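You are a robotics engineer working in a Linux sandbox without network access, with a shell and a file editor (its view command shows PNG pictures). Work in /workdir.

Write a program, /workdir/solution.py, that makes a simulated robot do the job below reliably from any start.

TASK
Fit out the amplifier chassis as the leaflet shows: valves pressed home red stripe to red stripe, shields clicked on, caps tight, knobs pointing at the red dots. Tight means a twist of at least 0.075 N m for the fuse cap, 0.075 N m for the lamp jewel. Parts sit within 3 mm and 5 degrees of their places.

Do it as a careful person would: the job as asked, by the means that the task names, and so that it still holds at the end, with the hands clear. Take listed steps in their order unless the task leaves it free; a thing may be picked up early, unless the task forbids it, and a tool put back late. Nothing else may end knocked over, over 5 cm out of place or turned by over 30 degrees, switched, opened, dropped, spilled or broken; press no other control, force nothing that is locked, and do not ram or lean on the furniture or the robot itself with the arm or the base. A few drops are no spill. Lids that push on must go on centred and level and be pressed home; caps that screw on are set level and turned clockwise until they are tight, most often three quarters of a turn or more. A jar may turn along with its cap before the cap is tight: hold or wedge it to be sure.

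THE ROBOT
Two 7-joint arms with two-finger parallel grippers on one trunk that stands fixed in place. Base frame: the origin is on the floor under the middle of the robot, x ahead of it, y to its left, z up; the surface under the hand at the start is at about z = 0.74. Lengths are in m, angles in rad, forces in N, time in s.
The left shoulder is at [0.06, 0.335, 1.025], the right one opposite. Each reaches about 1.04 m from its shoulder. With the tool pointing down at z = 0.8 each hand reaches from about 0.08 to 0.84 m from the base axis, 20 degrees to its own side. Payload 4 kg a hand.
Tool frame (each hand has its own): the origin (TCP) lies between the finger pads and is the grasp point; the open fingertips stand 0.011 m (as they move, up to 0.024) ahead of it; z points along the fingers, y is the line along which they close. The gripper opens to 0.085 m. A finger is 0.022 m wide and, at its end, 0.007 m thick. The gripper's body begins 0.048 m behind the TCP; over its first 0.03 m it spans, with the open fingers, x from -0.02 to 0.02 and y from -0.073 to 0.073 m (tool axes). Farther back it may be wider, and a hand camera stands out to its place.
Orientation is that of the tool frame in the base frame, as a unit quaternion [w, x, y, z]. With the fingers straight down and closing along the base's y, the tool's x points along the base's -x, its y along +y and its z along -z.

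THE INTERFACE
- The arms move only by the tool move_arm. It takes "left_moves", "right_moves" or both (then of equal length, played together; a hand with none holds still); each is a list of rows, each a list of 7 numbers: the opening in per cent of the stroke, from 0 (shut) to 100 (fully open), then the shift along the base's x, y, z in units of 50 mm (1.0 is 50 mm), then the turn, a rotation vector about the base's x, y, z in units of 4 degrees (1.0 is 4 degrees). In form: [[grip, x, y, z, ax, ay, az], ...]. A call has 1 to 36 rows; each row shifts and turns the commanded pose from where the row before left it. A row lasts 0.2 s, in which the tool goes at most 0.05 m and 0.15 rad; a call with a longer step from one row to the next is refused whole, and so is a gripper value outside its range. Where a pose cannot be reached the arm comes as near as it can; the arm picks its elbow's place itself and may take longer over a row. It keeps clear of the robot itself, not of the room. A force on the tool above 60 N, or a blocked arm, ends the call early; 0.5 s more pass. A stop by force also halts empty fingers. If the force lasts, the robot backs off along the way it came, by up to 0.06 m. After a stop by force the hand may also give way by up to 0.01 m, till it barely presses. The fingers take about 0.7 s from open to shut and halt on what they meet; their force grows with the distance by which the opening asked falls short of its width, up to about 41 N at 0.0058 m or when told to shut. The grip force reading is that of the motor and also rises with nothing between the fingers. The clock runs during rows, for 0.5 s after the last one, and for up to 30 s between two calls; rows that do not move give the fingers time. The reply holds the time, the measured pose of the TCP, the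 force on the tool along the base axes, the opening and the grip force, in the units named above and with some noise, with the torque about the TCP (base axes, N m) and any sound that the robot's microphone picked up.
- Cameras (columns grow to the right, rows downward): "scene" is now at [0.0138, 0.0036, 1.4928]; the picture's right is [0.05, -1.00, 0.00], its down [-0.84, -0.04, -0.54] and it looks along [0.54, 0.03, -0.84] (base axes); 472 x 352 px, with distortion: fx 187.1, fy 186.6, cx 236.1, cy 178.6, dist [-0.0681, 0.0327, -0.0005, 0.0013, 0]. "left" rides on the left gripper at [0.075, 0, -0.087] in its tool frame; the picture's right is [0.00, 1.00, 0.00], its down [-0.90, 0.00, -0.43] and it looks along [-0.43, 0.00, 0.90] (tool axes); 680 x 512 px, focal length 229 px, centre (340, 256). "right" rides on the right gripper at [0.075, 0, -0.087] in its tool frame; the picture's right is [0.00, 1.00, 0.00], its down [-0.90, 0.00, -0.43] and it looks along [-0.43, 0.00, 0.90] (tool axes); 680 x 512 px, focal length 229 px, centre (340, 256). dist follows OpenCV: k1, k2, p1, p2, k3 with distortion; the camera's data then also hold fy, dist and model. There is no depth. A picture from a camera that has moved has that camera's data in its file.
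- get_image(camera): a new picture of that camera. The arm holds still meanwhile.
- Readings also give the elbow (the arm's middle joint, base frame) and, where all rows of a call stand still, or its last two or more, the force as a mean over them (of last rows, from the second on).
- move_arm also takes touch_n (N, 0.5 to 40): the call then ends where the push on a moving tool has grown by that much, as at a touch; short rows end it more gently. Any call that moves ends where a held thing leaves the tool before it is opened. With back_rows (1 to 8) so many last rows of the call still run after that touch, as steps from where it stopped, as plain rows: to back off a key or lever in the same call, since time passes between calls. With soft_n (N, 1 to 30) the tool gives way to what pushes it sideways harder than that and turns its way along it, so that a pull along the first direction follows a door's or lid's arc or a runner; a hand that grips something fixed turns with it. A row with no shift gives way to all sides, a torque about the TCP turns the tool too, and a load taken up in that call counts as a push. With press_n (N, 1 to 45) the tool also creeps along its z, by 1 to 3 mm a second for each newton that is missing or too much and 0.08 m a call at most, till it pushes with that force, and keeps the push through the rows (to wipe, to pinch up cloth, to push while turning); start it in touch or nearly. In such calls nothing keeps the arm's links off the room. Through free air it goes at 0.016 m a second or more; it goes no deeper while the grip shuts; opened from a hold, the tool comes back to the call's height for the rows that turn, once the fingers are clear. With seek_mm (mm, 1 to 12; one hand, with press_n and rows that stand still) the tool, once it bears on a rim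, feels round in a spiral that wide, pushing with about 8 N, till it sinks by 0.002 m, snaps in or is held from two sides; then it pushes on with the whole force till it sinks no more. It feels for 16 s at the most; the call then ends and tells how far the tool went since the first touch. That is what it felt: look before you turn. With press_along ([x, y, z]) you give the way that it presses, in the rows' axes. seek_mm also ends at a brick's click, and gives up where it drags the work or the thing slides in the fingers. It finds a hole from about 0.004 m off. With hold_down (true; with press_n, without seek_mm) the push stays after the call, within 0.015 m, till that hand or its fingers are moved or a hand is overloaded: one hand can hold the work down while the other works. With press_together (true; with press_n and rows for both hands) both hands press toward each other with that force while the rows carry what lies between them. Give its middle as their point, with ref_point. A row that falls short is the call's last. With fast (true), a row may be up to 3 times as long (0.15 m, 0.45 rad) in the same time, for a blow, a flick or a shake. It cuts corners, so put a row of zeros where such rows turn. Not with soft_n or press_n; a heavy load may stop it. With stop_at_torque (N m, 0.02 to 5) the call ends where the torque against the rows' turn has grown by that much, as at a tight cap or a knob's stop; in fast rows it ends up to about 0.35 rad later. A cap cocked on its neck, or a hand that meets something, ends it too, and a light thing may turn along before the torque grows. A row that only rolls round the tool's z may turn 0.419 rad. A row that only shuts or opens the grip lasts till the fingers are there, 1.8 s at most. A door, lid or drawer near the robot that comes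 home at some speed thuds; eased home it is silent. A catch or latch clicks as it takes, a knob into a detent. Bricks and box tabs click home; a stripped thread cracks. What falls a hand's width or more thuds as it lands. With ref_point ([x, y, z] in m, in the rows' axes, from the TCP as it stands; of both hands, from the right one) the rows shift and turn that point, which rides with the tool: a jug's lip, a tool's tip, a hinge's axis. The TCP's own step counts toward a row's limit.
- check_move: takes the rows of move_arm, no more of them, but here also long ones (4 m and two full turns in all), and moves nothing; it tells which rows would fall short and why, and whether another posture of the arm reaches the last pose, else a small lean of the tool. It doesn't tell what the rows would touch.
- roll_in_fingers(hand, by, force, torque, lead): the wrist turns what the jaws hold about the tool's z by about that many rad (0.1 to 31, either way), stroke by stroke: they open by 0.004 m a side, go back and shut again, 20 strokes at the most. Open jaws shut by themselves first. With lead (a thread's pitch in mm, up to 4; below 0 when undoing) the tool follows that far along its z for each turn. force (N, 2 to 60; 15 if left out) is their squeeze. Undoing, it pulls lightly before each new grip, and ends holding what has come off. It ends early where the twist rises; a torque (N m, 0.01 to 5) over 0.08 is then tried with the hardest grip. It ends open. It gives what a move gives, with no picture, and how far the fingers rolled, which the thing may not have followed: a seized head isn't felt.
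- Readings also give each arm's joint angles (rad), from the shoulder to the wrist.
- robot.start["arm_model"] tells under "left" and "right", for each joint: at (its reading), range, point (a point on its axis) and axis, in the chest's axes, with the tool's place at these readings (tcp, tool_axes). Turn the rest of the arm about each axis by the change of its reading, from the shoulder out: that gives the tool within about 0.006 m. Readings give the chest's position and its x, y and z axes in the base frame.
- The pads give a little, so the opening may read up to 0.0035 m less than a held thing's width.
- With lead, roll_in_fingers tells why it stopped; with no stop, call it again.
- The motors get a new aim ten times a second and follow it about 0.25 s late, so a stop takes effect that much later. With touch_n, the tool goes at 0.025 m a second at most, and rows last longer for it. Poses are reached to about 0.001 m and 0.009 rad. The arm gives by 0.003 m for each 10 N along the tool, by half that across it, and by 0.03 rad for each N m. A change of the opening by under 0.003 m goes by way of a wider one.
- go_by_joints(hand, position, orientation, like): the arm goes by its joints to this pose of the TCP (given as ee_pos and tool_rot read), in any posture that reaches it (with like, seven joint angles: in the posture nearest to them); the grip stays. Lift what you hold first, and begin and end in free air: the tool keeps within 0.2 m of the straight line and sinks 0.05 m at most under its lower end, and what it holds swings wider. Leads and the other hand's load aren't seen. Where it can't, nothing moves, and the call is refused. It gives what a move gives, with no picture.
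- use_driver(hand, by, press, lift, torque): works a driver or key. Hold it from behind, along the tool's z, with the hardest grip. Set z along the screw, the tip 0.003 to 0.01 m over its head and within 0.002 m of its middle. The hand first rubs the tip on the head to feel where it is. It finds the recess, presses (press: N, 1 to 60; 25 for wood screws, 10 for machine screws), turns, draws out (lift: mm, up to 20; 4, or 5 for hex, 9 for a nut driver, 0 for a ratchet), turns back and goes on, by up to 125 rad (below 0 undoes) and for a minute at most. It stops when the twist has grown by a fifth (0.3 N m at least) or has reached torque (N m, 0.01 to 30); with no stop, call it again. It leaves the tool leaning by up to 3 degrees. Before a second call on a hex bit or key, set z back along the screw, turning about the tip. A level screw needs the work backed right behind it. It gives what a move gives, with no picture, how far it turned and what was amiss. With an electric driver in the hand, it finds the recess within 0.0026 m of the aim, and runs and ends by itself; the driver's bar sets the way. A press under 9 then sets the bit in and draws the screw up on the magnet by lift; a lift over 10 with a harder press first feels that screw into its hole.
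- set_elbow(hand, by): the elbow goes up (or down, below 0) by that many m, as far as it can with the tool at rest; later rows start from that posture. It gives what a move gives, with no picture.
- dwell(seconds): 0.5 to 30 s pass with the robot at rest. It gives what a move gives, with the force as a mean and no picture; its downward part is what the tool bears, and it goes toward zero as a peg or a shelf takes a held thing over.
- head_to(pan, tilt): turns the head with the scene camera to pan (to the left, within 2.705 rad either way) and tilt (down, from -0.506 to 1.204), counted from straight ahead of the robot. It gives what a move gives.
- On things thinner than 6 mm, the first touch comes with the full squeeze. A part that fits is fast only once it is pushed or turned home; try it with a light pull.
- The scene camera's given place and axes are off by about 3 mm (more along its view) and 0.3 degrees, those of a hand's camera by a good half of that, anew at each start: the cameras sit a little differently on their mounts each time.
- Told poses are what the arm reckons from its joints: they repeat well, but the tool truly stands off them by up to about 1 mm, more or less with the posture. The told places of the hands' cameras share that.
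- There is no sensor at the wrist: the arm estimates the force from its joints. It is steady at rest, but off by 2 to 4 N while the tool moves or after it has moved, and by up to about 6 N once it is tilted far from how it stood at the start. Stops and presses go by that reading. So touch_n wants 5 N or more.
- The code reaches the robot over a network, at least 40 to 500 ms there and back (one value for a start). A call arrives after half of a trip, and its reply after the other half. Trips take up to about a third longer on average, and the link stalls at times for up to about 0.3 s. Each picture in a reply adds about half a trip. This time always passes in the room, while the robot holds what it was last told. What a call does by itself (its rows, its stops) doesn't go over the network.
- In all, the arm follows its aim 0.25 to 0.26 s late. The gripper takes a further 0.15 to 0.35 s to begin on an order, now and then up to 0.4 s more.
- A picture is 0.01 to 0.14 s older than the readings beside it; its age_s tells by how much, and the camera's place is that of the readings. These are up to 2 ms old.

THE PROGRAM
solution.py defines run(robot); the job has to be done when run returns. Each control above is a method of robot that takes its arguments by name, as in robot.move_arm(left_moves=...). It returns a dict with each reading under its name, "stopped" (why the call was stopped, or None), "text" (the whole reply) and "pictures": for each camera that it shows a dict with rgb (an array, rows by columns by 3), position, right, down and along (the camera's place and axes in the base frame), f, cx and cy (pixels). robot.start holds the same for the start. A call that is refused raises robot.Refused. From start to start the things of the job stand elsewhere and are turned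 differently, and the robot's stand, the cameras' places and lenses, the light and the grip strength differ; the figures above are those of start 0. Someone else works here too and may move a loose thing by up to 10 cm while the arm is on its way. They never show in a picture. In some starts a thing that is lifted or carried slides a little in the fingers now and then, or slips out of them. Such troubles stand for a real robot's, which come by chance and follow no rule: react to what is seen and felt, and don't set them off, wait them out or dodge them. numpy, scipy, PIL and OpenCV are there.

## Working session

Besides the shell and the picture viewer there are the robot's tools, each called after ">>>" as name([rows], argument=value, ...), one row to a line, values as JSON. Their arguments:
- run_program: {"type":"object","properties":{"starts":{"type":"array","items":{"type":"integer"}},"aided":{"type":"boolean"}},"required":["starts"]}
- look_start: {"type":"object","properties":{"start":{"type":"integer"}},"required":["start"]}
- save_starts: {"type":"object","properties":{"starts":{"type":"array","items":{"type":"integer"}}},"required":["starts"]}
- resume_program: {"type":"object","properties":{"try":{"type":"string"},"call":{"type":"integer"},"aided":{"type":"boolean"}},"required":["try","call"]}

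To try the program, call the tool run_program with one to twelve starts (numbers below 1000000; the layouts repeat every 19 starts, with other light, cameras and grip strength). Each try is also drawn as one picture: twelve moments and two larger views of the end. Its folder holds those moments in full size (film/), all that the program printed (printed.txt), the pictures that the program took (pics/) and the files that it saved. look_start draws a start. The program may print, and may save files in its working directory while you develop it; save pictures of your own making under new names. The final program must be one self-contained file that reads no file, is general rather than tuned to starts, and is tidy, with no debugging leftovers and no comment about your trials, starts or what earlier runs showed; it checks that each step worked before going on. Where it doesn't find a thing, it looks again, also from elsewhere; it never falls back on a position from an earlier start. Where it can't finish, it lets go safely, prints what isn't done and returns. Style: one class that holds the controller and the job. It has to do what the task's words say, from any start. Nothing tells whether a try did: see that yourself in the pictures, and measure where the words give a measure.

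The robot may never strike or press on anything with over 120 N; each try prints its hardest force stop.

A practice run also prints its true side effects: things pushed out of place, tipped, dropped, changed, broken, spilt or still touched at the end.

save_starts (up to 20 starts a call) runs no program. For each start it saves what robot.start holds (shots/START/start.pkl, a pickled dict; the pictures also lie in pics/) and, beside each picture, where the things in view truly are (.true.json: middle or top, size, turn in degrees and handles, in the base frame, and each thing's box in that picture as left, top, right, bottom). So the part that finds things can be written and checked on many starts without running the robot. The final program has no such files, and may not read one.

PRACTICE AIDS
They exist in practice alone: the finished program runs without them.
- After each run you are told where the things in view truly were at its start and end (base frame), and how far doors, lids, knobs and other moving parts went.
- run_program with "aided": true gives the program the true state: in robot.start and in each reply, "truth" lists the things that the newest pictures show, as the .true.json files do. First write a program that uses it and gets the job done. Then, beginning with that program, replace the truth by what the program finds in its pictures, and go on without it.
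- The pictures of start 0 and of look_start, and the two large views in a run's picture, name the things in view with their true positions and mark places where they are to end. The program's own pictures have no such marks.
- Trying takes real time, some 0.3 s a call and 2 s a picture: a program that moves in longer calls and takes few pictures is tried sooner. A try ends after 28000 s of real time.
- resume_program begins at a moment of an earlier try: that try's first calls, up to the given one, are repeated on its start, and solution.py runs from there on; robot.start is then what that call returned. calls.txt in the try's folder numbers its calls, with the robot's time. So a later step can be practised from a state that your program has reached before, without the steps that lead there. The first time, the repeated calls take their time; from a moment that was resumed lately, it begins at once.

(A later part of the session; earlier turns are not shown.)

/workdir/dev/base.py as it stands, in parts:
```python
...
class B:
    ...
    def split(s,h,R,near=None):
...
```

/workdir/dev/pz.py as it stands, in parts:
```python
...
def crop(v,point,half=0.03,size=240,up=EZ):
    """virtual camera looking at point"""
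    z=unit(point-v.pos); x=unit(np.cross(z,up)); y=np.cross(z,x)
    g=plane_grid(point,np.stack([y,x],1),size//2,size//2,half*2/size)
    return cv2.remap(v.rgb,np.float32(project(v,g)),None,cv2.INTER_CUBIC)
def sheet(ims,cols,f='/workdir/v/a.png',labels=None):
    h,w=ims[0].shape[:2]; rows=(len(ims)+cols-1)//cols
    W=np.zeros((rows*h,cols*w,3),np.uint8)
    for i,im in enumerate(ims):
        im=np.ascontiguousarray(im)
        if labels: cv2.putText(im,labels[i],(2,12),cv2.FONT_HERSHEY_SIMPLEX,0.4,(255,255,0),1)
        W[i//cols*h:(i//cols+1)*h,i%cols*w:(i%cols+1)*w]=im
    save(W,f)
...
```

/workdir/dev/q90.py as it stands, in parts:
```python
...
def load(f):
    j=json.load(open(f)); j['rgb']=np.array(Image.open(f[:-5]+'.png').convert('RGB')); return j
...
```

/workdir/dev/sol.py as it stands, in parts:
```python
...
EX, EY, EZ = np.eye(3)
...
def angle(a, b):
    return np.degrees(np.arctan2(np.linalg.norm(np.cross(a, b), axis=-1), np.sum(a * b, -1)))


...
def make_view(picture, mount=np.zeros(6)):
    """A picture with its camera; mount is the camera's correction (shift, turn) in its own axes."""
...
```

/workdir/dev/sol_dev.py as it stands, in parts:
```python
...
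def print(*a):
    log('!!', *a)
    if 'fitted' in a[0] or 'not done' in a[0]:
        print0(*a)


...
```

```bash
cd /workdir; grep -n "^STEPS" -A14 solution.py; sed -n 2061,2176p solution.py; python3 - <<'E'
import json,glob,os
import numpy as np
fs=sorted(glob.glob('runs/045_start769/pics/*.json'),key=lambda f:int(os.path.basename(f).split('_')[0]))
for f in fs:
    n=int(os.path.basename(f).split('_')[0])
    if n<255 or n>700: continue
    if 314<n<440: continue
    j=json.load(open(f))
    if 'scene' in f: continue
    p=np.array(j['position']); a=np.array(j['along'])
    t=(0.76-p[2])/a[2]
    print(os.path.basename(f)[:-5], np.round(p,3), np.round(p+a*t,3)[:2])
E
```

```text
1308:STEPS = [('bulb', [LAMP_HOLDER], 27, 11, 10),
1309-         ('fuse', [FUSE_HOLDER], 31.5, 18.5, 6),
1310-         ('jewel', [LAMP_HOLDER], 32.5, 16.5, 5),
1311-         ('fuse cap', [FUSE_HOLDER], 35.5, 14, 5),
1312-         ('small valve', NOVAL, 62.5, 7.5, 16),
1313-         ('shield', NOVAL, 67, 62.5, 12),
1314-         ('power valve', OCTAL[:2], 82.5, 14.5, 25),
1315-         ('rectifier', OCTAL[2:], 96.5, 14.5, 25),
1316-         ('knob', SHAFTS, 19, 13.5, 10)]
1317-SILENT = ('fuse', *SCREWED)
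1318-VALVES = ('small valve', 'power valve', 'rectifier')
1319-TIGHT = 0.1
1320-LEAST_TURN = 4.5
1321-PARK = np.array([0.36, 0.63, 0.97, 0, 0, 80])
1322-PARK_JOINTS = [-0.8, 0.35, 0, 1.7, 0, 1.1, 1.9]
    def insert(self, hand, site, axes):
        """Bring the held part over its place, high enough to allow for a slide in the fingers, and fit it."""
        self.travel(hand, self.seat_stance(hand, site, axes) + (site.way + 0.02) * UP)
        view = self.snap(hand)
        self.study_load(hand, view)
        seat = self.seat_stance(hand, site, axes)
        misses = [seen - self.origin - self.axes @ place for place, seen in sight_landmarks(view, self.origin, self.axes, 0.004)]
        if len(misses) > 1:
            seat[:2] += np.median(misses, 0)[:2]
        twists = (0, 7, -7) if site.kind in VALVES else (0, 0)
        for twist in twists[:1] if is_long(site.kind) and not self.held[hand].gauged else twists:
            goal = seat + [0, 0, 0, 0, 0, twist]
            self.arrive(hand, goal + (site.way + 0.017) * UP)
            if self.drive_home(hand, site, goal):
                return self.finish(hand, site)
            self.slide(hand, self.aim[hand] + (site.way + 0.004) * UP, 0.004, touch_n=30)
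        raise Mishap(f'the {site.kind} did not go in')

    def drive_home(self, hand, site, seat):
        """Lower the held part into its place and press it; returns whether it snapped in or, if silent, went in."""
        def height():
            return self.pose(hand)[0][2] - seat[2]

        self.snapped = False
        self.slide(hand, seat - 0.004 * UP, 0.004, touch_n=6)
        if height() < -0.003 and not self.snapped:
            return False
        if height() < 0.009 and not self.snapped:
            self.press(hand, site.force)
        if not (height() < 0.004 if site.kind in SILENT else self.snapped):
            self.press(hand, site.force, seek_mm=3)
        self.set_upright(hand, site, seat)
        return -0.003 < height() < 0.009 if site.kind in SILENT else self.snapped

    def set_upright(self, hand, site, seat):
        """Pressing can push a valve aslant in its socket: take it back over the middle of its seat."""
        if self.snapped and site.kind in VALVES and np.linalg.norm(self.aim[hand][:2] - seat[:2]) > 0.001:
            self.slide(hand, np.append(seat[:2], self.aim[hand][2:]))

    def roll(self, hand, site, by, **options):
        """Turn a cap between the fingers along its thread, and count how far it has been turned."""
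        self.held[hand] = None
        self.take_in(hand, self.robot.roll_in_fingers(hand=hand, by=by, force=15, lead=float(np.sign(by)), **options), False)
        self.opening[hand] = self.width(hand)
        site.turned += np.copysign(float(re.search(r'fingers rolled: (\S+)', self.read['text'])[1]), by)

    def screw_down(self, hand, site):
        """Turn the cap till the twist shows it tight. One that binds at once is cocked, not tight."""
        for _ in range(4):
            self.roll(hand, site, 14, torque=TIGHT)
            if 'rose to the torque' in self.read['text']:
                return site.turned > LEAST_TURN
        return False

    def finish(self, hand, site):
        """Tighten the part if it screws on, let go of it and see how it sits."""
        site.part = Record(kind=site.kind, top=site.top, axis=EZ, mark=site.mark)
        site.tries += 1
        held = self.held[hand]
        site.fast = self.screw_down(hand, site) if site.kind in SCREWED else site.kind == 'fuse' or self.snapped
        self.let_go(hand, held)
        self.check(site, [self.snap(hand)] + self.look_at(hand, site.part, 2))

    def check(self, site, views):
        """Measure the part at a site, and note whether it sits as it should."""
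        kind, middle, patience = site.kind, middle_of(site), min(site.tries - 1, 3)
        part = polish(views, kind, middle, EZ, None, 'slide', (0.8, 0.4, 0.2))
        other = max((polish(views, kind, middle + dz * EZ, EZ, None, 'free') for dz in (0.002, 0.007, 0.014)), key=trust)
        if trust(other) > trust(part) + (0.2 if site.fast else 0.05) and other.top[2] > site.top[2] - 0.003:
            part = other
        site.seated = np.linalg.norm(middle_of(part) - middle) < 0.0027 and angle(part.axis, EZ) < 4.5
        if site.seated and site.fast and kind in VALVES:
            leaning = find_lean(views, site)
            if angle(leaning.axis, EZ) > 3.2 + 0.6 * patience:
                part, site.seated = leaning, False
        part.mark, doubt = find_mark(views, part)
        if site.seated and part.mark is not None and kind in VALVES[1:]:
            part.mark = match_stripes(views, site, part.mark)
        site.part, site.done = part, False
        if trust(part) < 0.45:
            site.part = None
            self.missing.append(site.top)
            return
        aligned = site.mark is None or part.mark is not None and angle(part.mark, site.mark) + doubt < 2.2 + 0.7 * patience
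        site.done = site.seated and aligned and (site.fast or patience == 3 and kind not in SCREWED)

    def correct(self, site):
        """Take hold of a part that sits badly, and set it right in its place or lift it out for a new try."""
        plan = self.plan_grip(SIDE, [site.part])
        views = self.look_at(plan.hand if plan else nearer_hand(site.top), site.part, 3)
        self.check(site, views)
        if site.done or not site.part:
            return
        plan = self.plan_grip(SIDE, [site.part])
        if not plan:
            raise Mishap(f'no grip on the {site.kind}')
        self.snapped = site.fast
        self.grasp(plan, views, None)
        hand, near = plan.hand, np.linalg.norm(middle_of(site.part) - middle_of(site)) < 0.006
        if plan.way == 'insert' and near and site.kind not in SCREWED and (site.tries % 3 or site.seated and site.fast):
            seat = self.seat_stance(hand, site, plan.axes)
            self.slide(hand, np.concatenate([self.aim[hand][:3] if site.seated else [*seat[:2], self.aim[hand][2]], seat[3:]]))
            if not (site.seated and self.snapped):
                self.press(hand, site.force + 4)
                self.set_upright(hand, site, seat)
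            return self.finish(hand, site)
        if site.turned:
            held = self.held[hand]
            self.roll(hand, site, -min(site.turned, 13) - 2)
            self.set_opening(hand, 0)
            self.held[hand], site.turned = held, 0
        site.part = None
        self.slide(hand, self.aim[hand] + (site.way + 0.012) * UP, 0.004, touch_n=35)

    # ------------------------------------------------------------ the steps

261_right [ 0.532 -0.121  0.969] [ 0.432 -0.121]
268_right [ 0.529 -0.122  0.973] [ 0.42  -0.121]
272_right [ 0.441 -0.129  0.952] [ 0.349 -0.129]
276_right [ 0.455 -0.016  0.912] [ 0.387 -0.161]
279_right [0.426 0.036 0.946] [ 0.426 -0.188]
282_right [ 0.613 -0.141  0.949] [ 0.433 -0.226]
285_right [ 0.527 -0.077  0.976] [ 0.424 -0.077]
288_right [ 0.44  -0.264  0.949] [ 0.357 -0.084]
293_right [ 0.29  -0.157  0.98 ] [ 0.558 -0.156]
296_right [ 0.317 -0.174  0.948] [ 0.497 -0.09 ]
299_right [ 0.4   -0.106  0.934] [ 0.566 -0.028]
302_right [ 0.47  -0.208  0.914] [ 0.421 -0.191]
306_right [ 0.502 -0.07   0.932] [ 0.422 -0.16 ]
309_right [ 0.502 -0.128  0.931] [ 0.422 -0.218]
314_left [0.426 0.392 0.882] [0.437 0.449]
444_left [0.461 0.39  0.881] [0.428 0.437]
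447_left [0.564 0.37  0.849] [0.457 0.381]
450_left [0.432 0.461 0.856] [0.385 0.381]
454_left [0.505 0.46  0.857] [0.457 0.378]
459_right [ 0.423 -0.053  0.892] [ 0.361 -0.063]
462_right [0.388 0.085 0.842] [ 0.357 -0.001]
465_right [ 0.401 -0.134  0.867] [ 0.347 -0.042]
468_right [ 0.426 -0.1    0.882] [0.366 0.004]
474_left [ 0.493 -0.022  0.938] [ 0.707 -0.042]
477_left [ 0.562 -0.107  0.92 ] [0.504 0.059]
480_left [0.524 0.038 0.934] [ 0.437 -0.026]
483_left [0.581 0.028 0.938] [ 0.492 -0.036]
486_left [0.414 0.432 0.881] [0.355 0.33 ]
489_left [0.451 0.294 0.864] [0.413 0.403]
492_left [0.414 0.27  0.852] [0.381 0.366]
496_left [0.433 0.478 0.86 ] [0.422 0.358]
499_left [0.465 0.44  0.871] [0.409 0.346]
502_left [0.572 0.383 0.849] [0.465 0.393]
505_left [0.432 0.321 0.861] [0.395 0.427]
508_left [0.469 0.346 0.872] [0.427 0.463]
511_left [0.441 0.254 0.988] [0.616 0.355]
514_left [0.536 0.317 1.01 ] [0.536 0.437]
517_left [0.536 0.321 1.01 ] [0.537 0.202]
520_left [0.549 0.384 0.946] [0.548 0.157]
523_left [0.628 0.383 0.946] [0.628 0.158]
526_left [0.549 0.464 0.947] [0.549 0.237]
530_left [0.293 0.457 0.95 ] [0.377 0.277]
533_left [0.453 0.218 0.95 ] [0.537 0.038]
536_left [0.484 0.458 0.95 ] [0.399 0.277]
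539_left [0.411 0.272 0.977] [0.308 0.271]
542_left [0.731 0.271 0.976] [0.627 0.272]
545_left [0.582 0.19  0.947] [0.356 0.19 ]
548_left [0.565 0.003 0.95 ] [0.48  0.185]
551_left [ 0.388 -0.082  0.947] [0.389 0.145]
554_left [0.549 0.158 0.947] [0.55  0.386]
557_left [0.549 0.238 0.947] [0.55  0.466]
560_left [0.275 0.11  0.947] [0.503 0.109]
563_left [0.254 0.191 0.981] [0.524 0.19 ]
570_right [ 0.44  -0.252  0.987] [ 0.611 -0.351]
573_right [ 0.535 -0.314  1.008] [ 0.535 -0.433]
576_right [ 0.535 -0.319  1.009] [ 0.536 -0.2  ]
579_right [ 0.547 -0.424  0.945] [ 0.547 -0.199]
582_right [ 0.467 -0.423  0.945] [ 0.467 -0.198]
585_right [ 0.468 -0.504  0.945] [ 0.467 -0.278]
588_right [ 0.388 -0.503  0.945] [ 0.388 -0.276]
591_right [ 0.484 -0.497  0.948] [ 0.4   -0.317]
594_right [ 0.661 -0.31   0.945] [ 0.436 -0.309]
597_right [ 0.582 -0.15   0.945] [ 0.356 -0.15 ]
600_right [ 0.582 -0.07   0.945] [ 0.356 -0.07 ]
604_right [ 0.41  -0.231  0.975] [ 0.308 -0.23 ]
607_right [ 0.734 -0.23   1.015] [ 0.612 -0.23 ]
610_right [ 0.629 -0.424  0.945] [ 0.628 -0.201]
613_right [ 0.549 -0.118  0.945] [ 0.549 -0.342]
616_right [ 0.469 -0.198  0.946] [ 0.469 -0.422]
619_right [0.469 0.042 0.945] [ 0.468 -0.181]
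622_right [ 0.276 -0.151  0.945] [ 0.5  -0.15]
626_right [ 0.398 -0.122  0.945] [ 0.621 -0.123]
629_right [ 0.556 -0.123  0.914] [ 0.408 -0.19 ]
632_right [ 0.525 -0.091  0.928] [ 0.365 -0.164]
635_right [ 0.428 -0.218  0.921] [ 0.344 -0.144]
639_right [ 0.566 -0.125  0.948] [ 0.394 -0.12 ]
647_right [ 0.532 -0.122  0.972] [ 0.432 -0.122]
653_right [ 0.533 -0.122  0.975] [ 0.431 -0.121]
657_right [ 0.452 -0.127  0.954] [ 0.359 -0.128]
661_right [ 0.465 -0.014  0.915] [ 0.397 -0.161]
664_right [ 0.366 -0.262  0.88 ] [ 0.313 -0.377]
667_right [ 0.376 -0.406  0.858] [ 0.376 -0.288]
670_right [ 0.331 -0.406  0.858] [ 0.331 -0.288]
673_right [ 0.408 -0.224  0.864] [ 0.362 -0.324]
677_right [ 0.396 -0.24   0.901] [ 0.373 -0.303]
684_right [0.458 0.004 0.959] [ 0.458 -0.09 ]
692_right [ 0.528 -0.1    0.968] [ 0.434 -0.063]
696_right [ 0.453 -0.065  0.956] [ 0.367 -0.03 ]
699_right [ 0.441 -0.179  0.919] [0.399 0.002]
```

```bash
cd /workdir/dev; export OMP_NUM_THREADS=1 OPENBLAS_NUM_THREADS=1; cat > q91.py <<'E'
from pz import *
import json
from PIL import Image
run='045_start769'; P=np.array([0.459,-0.122,0.815])
def load(f):
    j=json.load(open(f)); j['rgb']=np.array(Image.open(f[:-5]+'.png').convert('RGB')); return j
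ims=[];lab=[]
for f in sorted(glob.glob(f'/workdir/runs/{run}/pics/*_left.json')+glob.glob(f'/workdir/runs/{run}/pics/*_right.json'),key=lambda f:int(os.path.basename(f).split('_')[0])):
    n=int(os.path.basename(f).split('_')[0])
    j=json.load(open(f)); d=P-np.array(j['position'])
    if 200<n<700 and np.linalg.norm(d)<0.22 and angle(d,np.array(j['along']))<45:
        v=make_view(load(f),np.zeros(6)); ims.append(crop(v,P,0.04,200,EZ)); lab.append(os.path.basename(f)[:-5]+' %.2f'%np.linalg.norm(d))
print(len(ims)); sheet(ims[:36],6,labels=lab)
E
python3 q91.py
```

```text
45
```

View /workdir/v/a.png

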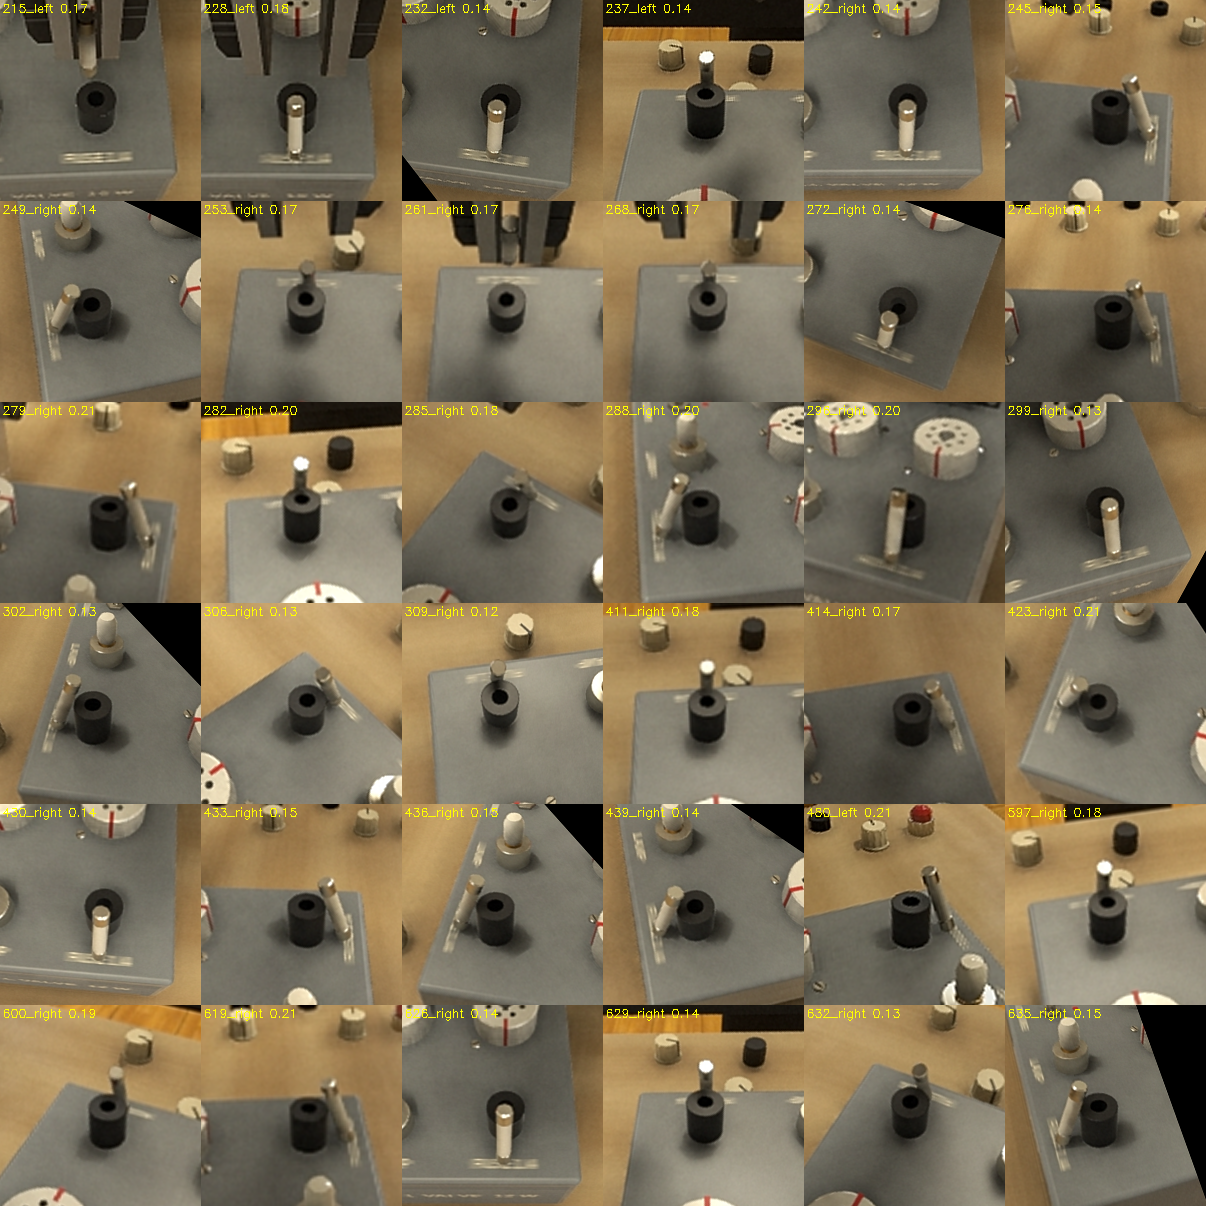

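>>> run_program(starts=[777,778,779,780,781,783])

```text
start 777: the program ran to its end; ended at 1672 s after 1004 calls; force stops 0; side effects: none; picture: runs/046_start777/film.png
truly, at the start (base frame, m): fuse middle [0.525, 0.266, 0.76], turned -90.0 degrees; pilot bulb middle [0.518, 0.178, 0.753], turned 67.0 degrees; fuse cap middle [0.519, -0.182, 0.749], turned 70.0 degrees; lamp jewel middle [0.715, -0.314, 0.751], turned 96.0 degrees; small valve middle [0.642, 0.214, 0.782], turned -125.0 degrees; small valve middle [0.613, 0.328, 0.769], turned -47.0 degrees; small valve middle [0.55, 0.172, 0.776], turned -170.0 degrees; valve shield middle [0.709, -0.253, 0.773], turned -89.0 degrees; valve shield middle [0.771, -0.307, 0.773], turned 159.0 degrees; valve shield middle [0.698, -0.207, 0.773], turned -103.0 degrees; power valve middle [0.794, 0.253, 0.781], turned -67.0 degrees; power valve middle [0.7, 0.214, 0.787], turned -145.0 degrees; rectifier valve middle [0.642, 0.266, 0.794], turned -65.0 degrees; amplifier knob middle [0.629, -0.212, 0.748], turned -58.0 degrees; amplifier knob middle [0.564, -0.248, 0.748], turned 5.0 degrees; amplifier knob middle [0.614, -0.271, 0.748], turned -80.0 degrees
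truly, at the end (base frame, m): fuse cap middle [0.557, -0.122, 0.823], turned -70.0 degrees; lamp jewel middle [0.557, -0.072, 0.818], turned -153.0 degrees; valve shield middle [0.615, 0.08, 0.83], turned 61.0 degrees; valve shield middle [0.615, 0.125, 0.83], turned 23.0 degrees; valve shield middle [0.615, 0.035, 0.83], turned -7.0 degrees; power valve middle [0.615, -0.068, 0.838], turned -91.0 degrees; power valve middle [0.616, -0.018, 0.838], turned -89.0 degrees; rectifier valve middle [0.615, -0.122, 0.845], turned -90.0 degrees; amplifier knob middle [0.557, 0.026, 0.807], turned -90.0 degrees; amplifier knob middle [0.557, 0.072, 0.807], turned -89.0 degrees; amplifier knob middle [0.557, 0.118, 0.807], turned -91.0 degrees; amplifier knob middle [0.557, -0.02, 0.807], turned -90.0 degrees; tuning button middle [0.477, -0.568, 0.744], turned -75.0 degrees; tuning button middle [0.476, -0.506, 0.744], turned -90.0 degrees; machine head middle [0.523, -0.628, 0.746], turned -82.0 degrees; black power lead middle [0.465, 0.483, 0.743]
shield: the shield slipped out
knob: the knob slipped out
all parts are fitted

start 778: the program ran to its end; ended at 1426 s after 912 calls; force stops 0; side effects: none; picture: runs/046_start778/film.png
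truly, at the start (base frame, m): fuse middle [0.57, 0.218, 0.76], turned -88.0 degrees; pilot bulb middle [0.55, -0.134, 0.753], turned 70.0 degrees; fuse cap middle [0.51, -0.226, 0.749], turned -95.0 degrees; lamp jewel middle [0.545, -0.167, 0.751], turned -179.0 degrees; small valve middle [0.689, 0.171, 0.782], turned -123.0 degrees; small valve middle [0.629, 0.22, 0.782], turned -28.0 degrees; small valve middle [0.631, 0.168, 0.782], turned -68.0 degrees; valve shield middle [0.834, -0.326, 0.773], turned -177.0 degrees; valve shield middle [0.782, -0.325, 0.773], turned 80.0 degrees; valve shield middle [0.738, -0.272, 0.773], turned 100.0 degrees; power valve middle [0.814, 0.277, 0.781], turned 23.0 degrees; power valve middle [0.747, 0.173, 0.787], turned -143.0 degrees; rectifier valve middle [0.686, 0.223, 0.794], turned -63.0 degrees; amplifier knob middle [0.649, -0.292, 0.748], turned -28.0 degrees; amplifier knob middle [0.729, -0.336, 0.748], turned 89.0 degrees; amplifier knob middle [0.613, -0.244, 0.748], turned -31.0 degrees
truly, at the end (base frame, m): fuse cap middle [0.607, -0.172, 0.823], turned -119.0 degrees; lamp jewel middle [0.607, -0.122, 0.818], turned 90.0 degrees; valve shield middle [0.665, 0.03, 0.83], turned -118.0 degrees; valve shield middle [0.665, 0.075, 0.83], turned 60.0 degrees; valve shield middle [0.665, -0.015, 0.83], turned 39.0 degrees; power valve middle [0.665, -0.068, 0.838], turned -88.0 degrees; power valve middle [0.665, -0.118, 0.838], turned -90.0 degrees; rectifier valve middle [0.665, -0.172, 0.845], turned -90.0 degrees; amplifier knob middle [0.607, -0.07, 0.807], turned -90.0 degrees; amplifier knob middle [0.607, 0.068, 0.807], turned -90.0 degrees; amplifier knob middle [0.607, 0.022, 0.807], turned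 -89.0 degrees; amplifier knob middle [0.607, -0.024, 0.807], turned -91.0 degrees; tuning button middle [0.527, -0.618, 0.744], turned -75.0 degrees; tuning button middle [0.526, -0.556, 0.744], turned -90.0 degrees; tuning button middle [0.527, -0.495, 0.744], turned -102.0 degrees; machine head middle [0.573, -0.678, 0.746], turned -82.0 degrees
fuse: the fuse seems to have been moved
knob: the knob is not there
all parts are fitted

start 779: the program ran to its end; ended at 1993 s after 1078 calls; force stops 0; side effects: none; picture: runs/046_start779/film.png
truly, at the start (base frame, m): fuse middle [0.36, 0.288, 0.76], turned -96.0 degrees; pilot bulb middle [0.331, 0.006, 0.753], turned -172.0 degrees; fuse cap middle [0.329, -0.244, 0.749], turned -155.0 degrees; lamp jewel middle [0.388, -0.133, 0.751], turned 12.0 degrees; small valve middle [0.47, 0.223, 0.782], turned -131.0 degrees; small valve middle [0.419, 0.282, 0.782], turned -36.0 degrees; small valve middle [0.413, 0.23, 0.782], turned -76.0 degrees; valve shield middle [0.728, -0.267, 0.773], turned -94.0 degrees; valve shield middle [0.617, -0.303, 0.773], turned 28.0 degrees; valve shield middle [0.612, -0.248, 0.773], turned 105.0 degrees; power valve middle [0.649, 0.306, 0.781], turned -165.0 degrees; power valve middle [0.528, 0.217, 0.787], turned -151.0 degrees; rectifier valve middle [0.476, 0.275, 0.794], turned -71.0 degrees; amplifier knob middle [0.49, -0.204, 0.748], turned -55.0 degrees; amplifier knob middle [0.534, -0.195, 0.748], turned -132.0 degrees; amplifier knob middle [0.422, -0.249, 0.748], turned -169.0 degrees
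truly, at the end (base frame, m): fuse cap middle [0.457, -0.122, 0.823], turned -16.0 degrees; lamp jewel middle [0.457, -0.072, 0.818], turned -37.0 degrees; valve shield middle [0.515, 0.125, 0.83], turned 176.0 degrees; valve shield middle [0.515, 0.08, 0.83], turned -161.0 degrees; valve shield middle [0.515, 0.035, 0.83], turned 155.0 degrees; power valve middle [0.515, -0.018, 0.838], turned -90.0 degrees; power valve middle [0.515, -0.068, 0.838], turned -91.0 degrees; rectifier valve middle [0.515, -0.122, 0.845], turned -90.0 degrees; amplifier knob middle [0.457, 0.026, 0.807], turned -91.0 degrees; amplifier knob middle [0.457, -0.02, 0.807], turned -89.0 degrees; amplifier knob middle [0.457, 0.118, 0.807], turned -90.0 degrees; amplifier knob middle [0.457, 0.072, 0.807], turned -89.0 degrees; tuning button middle [0.377, -0.567, 0.744], turned -75.0 degrees; machine head middle [0.423, -0.628, 0.746], turned -82.0 degrees; machine head middle [0.423, -0.699, 0.746], turned -100.0 degrees; tuning button middle [0.376, -0.506, 0.744], turned -90.0 degrees
fuse: the fuse is not plain to see
fuse: the fuse is not plain to see
fuse: the fuse is not there
fuse: the fuse is not plain to see
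fuse: the fuse is not plain to see
fuse: the fuse is not there
fuse: the fuse is not plain to see
fuse: the fuse is not plain to see
fuse: the fuse is not plain to see
fuse: the fuse is not plain to see
fuse: the fuse is not there
knob: the knob is not there
all parts are fitted

start 780: the program ran to its end; ended at 1725 s after 875 calls; force stops 0; side effects: none; picture: runs/046_start780/film.png
truly, at the start (base frame, m): fuse middle [0.413, 0.322, 0.76], turned -96.0 degrees; pilot bulb middle [0.356, 0.273, 0.753], turned 149.0 degrees; fuse cap middle [0.437, -0.18, 0.749], turned 176.0 degrees; lamp jewel middle [0.348, -0.042, 0.751], turned -131.0 degrees; small valve middle [0.524, 0.259, 0.782], turned -131.0 degrees; small valve middle [0.449, 0.412, 0.769], turned 25.0 degrees; small valve middle [0.418, 0.206, 0.75], turned 145.0 degrees; valve shield middle [0.612, -0.19, 0.773], turned 95.0 degrees; valve shield middle [0.664, -0.244, 0.773], turned 19.0 degrees; valve shield middle [0.555, -0.158, 0.773], turned -92.0 degrees; power valve middle [0.658, 0.307, 0.781], turned -53.0 degrees; power valve middle [0.582, 0.253, 0.787], turned -151.0 degrees; rectifier valve middle [0.53, 0.311, 0.794], turned -71.0 degrees; amplifier knob middle [0.401, -0.08, 0.748], turned -18.0 degrees; amplifier knob middle [0.552, -0.259, 0.748], turned -167.0 degrees; amplifier knob middle [0.351, -0.089, 0.748], turned -44.0 degrees
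truly, at the end (base frame, m): fuse cap middle [0.457, -0.072, 0.823], turned -17.0 degrees; lamp jewel middle [0.457, -0.022, 0.818], turned -3.0 degrees; small valve middle [0.516, 0.129, 0.831], turned -92.0 degrees; valve shield middle [0.515, 0.085, 0.83], turned 161.0 degrees; valve shield middle [0.515, 0.13, 0.83], turned -72.0 degrees; valve shield middle [0.515, 0.175, 0.83], turned -2.0 degrees; power valve middle [0.516, 0.032, 0.838], turned -92.0 degrees; power valve middle [0.516, -0.019, 0.838], turned -90.0 degrees; rectifier valve middle [0.515, -0.072, 0.845], turned -89.0 degrees; amplifier knob middle [0.457, 0.076, 0.807], turned -90.0 degrees; amplifier knob middle [0.457, 0.03, 0.807], turned -90.0 degrees; amplifier knob middle [0.457, 0.168, 0.807], turned -90.0 degrees; amplifier knob middle [0.457, 0.122, 0.807], turned -92.0 degrees; machine head middle [0.423, -0.649, 0.746], turned -100.0 degrees; machine head middle [0.423, -0.578, 0.746], turned -82.0 degrees; black power lead middle [0.365, 0.533, 0.743]
all parts are fitted

start 781: the program ran to its end; ended at 1452 s after 867 calls; force stops 0; side effects: none; picture: runs/046_start781/film.png
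truly, at the start (base frame, m): fuse middle [0.325, 0.266, 0.76], turned -90.0 degrees; pilot bulb middle [0.276, 0.204, 0.745], turned -92.0 degrees; fuse cap middle [0.284, -0.095, 0.749], turned -84.0 degrees; lamp jewel middle [0.291, -0.264, 0.751], turned -1.0 degrees; small valve middle [0.448, 0.179, 0.769], turned -2.0 degrees; small valve middle [0.401, 0.365, 0.769], turned -86.0 degrees; small valve middle [0.384, 0.214, 0.782], turned -70.0 degrees; valve shield middle [0.505, -0.184, 0.773], turned -91.0 degrees; valve shield middle [0.516, -0.301, 0.773], turned 90.0 degrees; valve shield middle [0.47, -0.239, 0.773], turned -89.0 degrees; power valve middle [0.64, 0.244, 0.781], turned 95.0 degrees; power valve middle [0.5, 0.214, 0.787], turned -145.0 degrees; rectifier valve middle [0.436, 0.316, 0.757], turned -92.0 degrees; amplifier knob middle [0.405, -0.225, 0.748], turned 114.0 degrees; amplifier knob middle [0.306, -0.212, 0.748], turned -144.0 degrees; amplifier knob middle [0.35, -0.224, 0.748], turned -8.0 degrees
truly, at the end (base frame, m): fuse cap middle [0.357, -0.122, 0.823], turned 99.0 degrees; lamp jewel middle [0.357, -0.072, 0.818], turned 60.0 degrees; valve shield middle [0.415, 0.125, 0.83], turned 20.0 degrees; valve shield middle [0.415, 0.08, 0.83], turned 90.0 degrees; valve shield middle [0.415, 0.035, 0.83], turned -109.0 degrees; power valve middle [0.414, -0.018, 0.838], turned -91.0 degrees; power valve middle [0.415, -0.068, 0.838], turned -91.0 degrees; rectifier valve middle [0.415, -0.122, 0.845], turned -89.0 degrees; amplifier knob middle [0.357, 0.072, 0.807], turned -89.0 degrees; amplifier knob middle [0.357, 0.118, 0.807], turned -89.0 degrees; amplifier knob middle [0.357, 0.026, 0.807], turned -90.0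 degrees; amplifier knob middle [0.357, -0.02, 0.807], turned -90.0 degrees; machine head middle [0.323, -0.628, 0.746], turned -82.0 degrees; pedalboard middle [0.491, 0.584, 0.779], turned -90.0 degrees; machine head middle [0.323, -0.699, 0.746], turned -100.0 degrees; tuning button middle [0.277, -0.568, 0.744], turned -75.0 degrees
rectifier: the rectifier did not go in
all parts are fitted

start 783: the program ran to its end; ended at 1243 s after 811 calls; force stops 0; side effects: none; picture: runs/046_start783/film.png
truly, at the start (base frame, m): fuse middle [0.351, 0.277, 0.76], turned -92.0 degrees; pilot bulb middle [0.353, 0.34, 0.753], turned -61.0 degrees; fuse cap middle [0.455, -0.222, 0.749], turned 98.0 degrees; lamp jewel middle [0.339, -0.328, 0.751], turned 18.0 degrees; small valve middle [0.466, 0.222, 0.782], turned -127.0 degrees; small valve middle [0.448, 0.338, 0.769], turned -35.0 degrees; small valve middle [0.408, 0.224, 0.782], turned -72.0 degrees; valve shield middle [0.562, -0.217, 0.773], turned -88.0 degrees; valve shield middle [0.543, -0.303, 0.773], turned 48.0 degrees; valve shield middle [0.513, -0.195, 0.773], turned -114.0 degrees; power valve middle [0.526, 0.272, 0.787], turned -52.0 degrees; power valve middle [0.524, 0.22, 0.787], turned -147.0 degrees; rectifier valve middle [0.468, 0.274, 0.794], turned -67.0 degrees; amplifier knob middle [0.513, -0.25, 0.748], turned 91.0 degrees; amplifier knob middle [0.48, -0.288, 0.748], turned 1.0 degrees; amplifier knob middle [0.293, -0.179, 0.748], turned -179.0 degrees
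truly, at the end (base frame, m): fuse cap middle [0.407, -0.122, 0.823], turned 30.0 degrees; lamp jewel middle [0.407, -0.072, 0.818], turned 31.0 degrees; small valve middle [0.466, 0.034, 0.831], turned -91.0 degrees; valve shield middle [0.465, 0.08, 0.83], turned 2.0 degrees; valve shield middle [0.465, 0.035, 0.83], turned 103.0 degrees; valve shield middle [0.465, 0.125, 0.83], turned -84.0 degrees; power valve middle [0.465, -0.018, 0.838], turned -90.0 degrees; power valve middle [0.465, -0.068, 0.838], turned -91.0 degrees; rectifier valve middle [0.465, -0.122, 0.845], turned -91.0 degrees; amplifier knob middle [0.407, -0.02, 0.807], turned -90.0 degrees; amplifier knob middle [0.407, 0.026, 0.807], turned -90.0 degrees; amplifier knob middle [0.407, 0.072, 0.807], turned -90.0 degrees; amplifier knob middle [0.407, 0.118, 0.807], turned -90.0 degrees; machine head middle [0.373, -0.628, 0.746], turned -82.0 degrees; tuning button middle [0.327, -0.568, 0.744], turned -75.0 degrees; machine head middle [0.373, -0.699, 0.746], turned -100.0 degrees
all parts are fitted
```

```bash
cd /workdir/dev; export OMP_NUM_THREADS=1 OPENBLAS_NUM_THREADS=1; grep -n roll_in ../runs/046_start779/calls.txt | head -3; cat > q92.py <<'E'
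from pz import *
import json,sys
from PIL import Image
def load(f):
    j=json.load(open(f)); j['rgb']=np.array(Image.open(f[:-5]+'.png').convert('RGB')); return j
def crops(run,P,lo,hi,far=0.22,half=0.04):
    ims=[];lab=[]
    for f in sorted(glob.glob(f'/workdir/runs/{run}/pics/*_left.json')+glob.glob(f'/workdir/runs/{run}/pics/*_right.json'),key=lambda f:int(os.path.basename(f).split('_')[0])):
        n=int(os.path.basename(f).split('_')[0])
        j=json.load(open(f)); d=P-np.array(j['position'])
        if lo<n<hi and np.linalg.norm(d)<far and angle(d,np.array(j['along']))<45:
            v=make_view(load(f),np.zeros(6)); ims.append(crop(v,P,half,200,EZ)); lab.append(run[-3:]+' '+os.path.basename(f)[:-5])
    return ims,lab
if __name__=='__main__':
    a,b=crops('046_start779',np.array([0.36,0.288,0.765]),0,800,0.26)
    c,d=crops('046_start779',np.array([0.457,-0.122,0.815]),140,800,0.19)
    print(len(a),len(c)); sheet(a[:18]+c[:24],6,labels=b[:18]+d[:24])
E
python3 q92.py
```

```text
463:463 835.8 s roll_in_fingers
505:505 963.8 s roll_in_fingers
36 24
```

View /workdir/v/a.png

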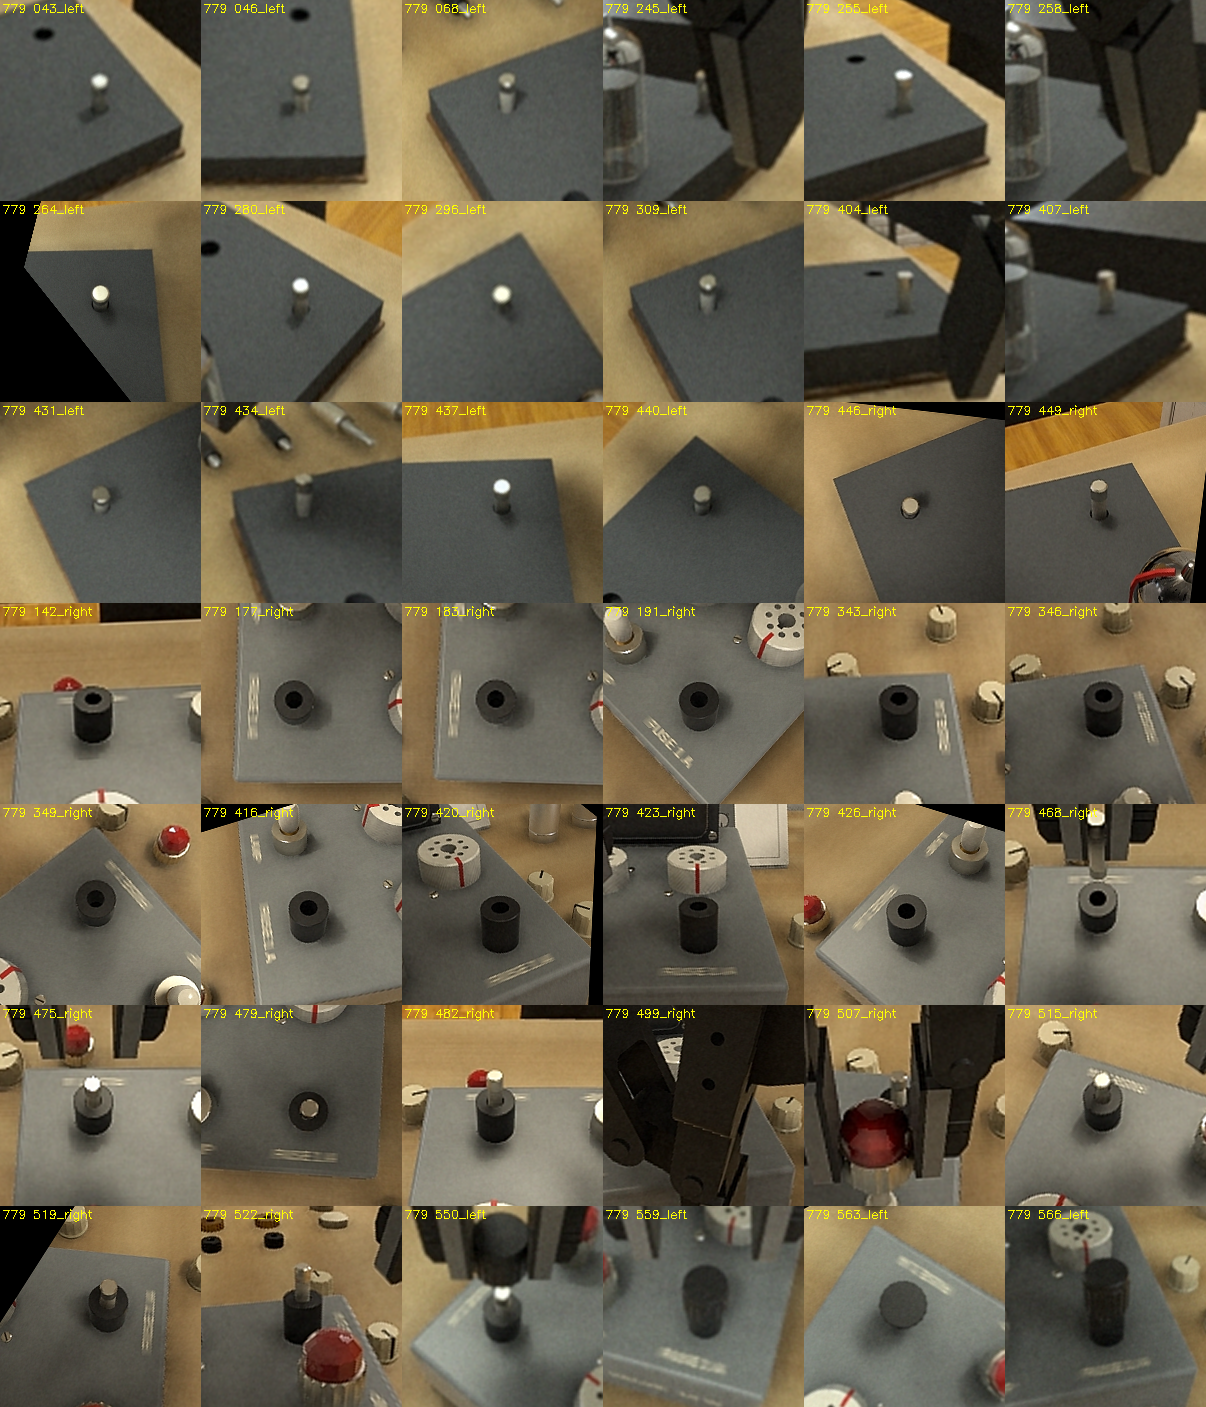

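View /workdir/runs/046_start779/film.png

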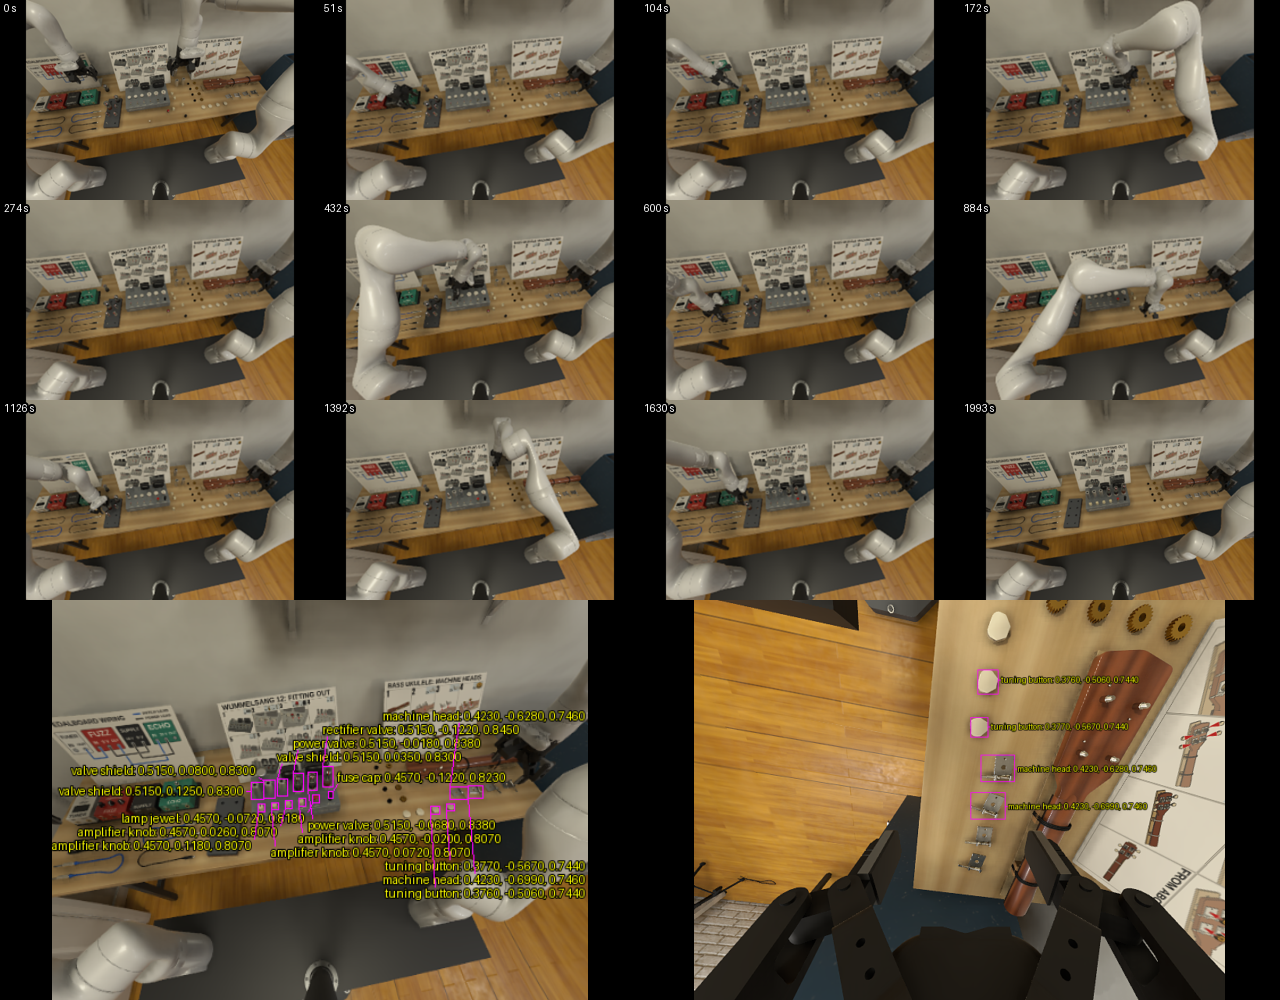

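```bash
cd /workdir/dev; export OMP_NUM_THREADS=1 OPENBLAS_NUM_THREADS=1; ls ../runs/045_start770; cat > q93.py <<'E'
from q92 import *
import re
R={'045_start769':(0.457,-0.122),'046_start777':(0.557,-0.122),'046_start778':(0.607,-0.172),'046_start779':(0.457,-0.122),'046_start780':(0.457,-0.072),'046_start781':(0.357,-0.122),'046_start783':(0.407,-0.122)}
ims=[];lab=[]
for run,(x,y) in R.items():
    rolls=[int(l.split()[0]) for l in open(f'/workdir/runs/{run}/calls.txt') if 'roll_in' in l]
    a,b=crops(run,np.array([x,y+0.025,0.815]),rolls[0]-60,rolls[0]+25,0.22,0.055)
    k=np.unique(np.linspace(0,len(a)-1,6).round().astype(int))
    a=[a[i] for i in k]; b=[b[i] for i in k]
    while len(a)<6: a.append(a[0]*0); b.append('')
    ims+=a; lab+=b
sheet(ims,6,labels=lab)
E
timeout 200 python3 q93.py; cd ..; cmp solution.py /tmp/final_b.py && echo unchanged; for d in runs/045_* runs/046_*; do echo "$d: $(sort $d/printed.txt | uniq -c | tr -s ' ' | tr '\n' ';')"; done
```

```text
calls.txt
film
film.png
pics
printed.txt
solution.py
unchanged
runs/045_start763:  1 all parts are fitted;
runs/045_start769:  1 all parts are fitted; 5 fuse: the fuse is not plain to see; 4 fuse: the fuse is not there; 1 knob: the knob is not there;
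runs/045_start770:  1 all parts are fitted; 1 knob: the knob is not there; 1 rectifier: the rectifier did not go in;
runs/045_start771:  1 all parts are fitted;
runs/045_start772:  1 all parts are fitted;
runs/045_start773:  1 all parts are fitted; 1 knob: the fingers missed the knob; 1 power valve: the power valve did not go in; 1 shield: the shield slipped out;
runs/045_start774:  1 all parts are fitted; 1 knob: the knob is not there; 1 power valve: the power valve did not go in;
runs/045_start775:  1 all parts are fitted; 1 power valve: the power valve did not go in;
runs/045_start776:  1 all parts are fitted;
runs/046_start777:  1 all parts are fitted; 1 knob: the knob slipped out; 1 shield: the shield slipped out;
runs/046_start778:  1 all parts are fitted; 1 fuse: the fuse seems to have been moved; 1 knob: the knob is not there;
runs/046_start779:  1 all parts are fitted; 8 fuse: the fuse is not plain to see; 3 fuse: the fuse is not there; 1 knob: the knob is not there;
runs/046_start780:  1 all parts are fitted;
runs/046_start781:  1 all parts are fitted; 1 rectifier: the rectifier did not go in;
runs/046_start783:  1 all parts are fitted;
```

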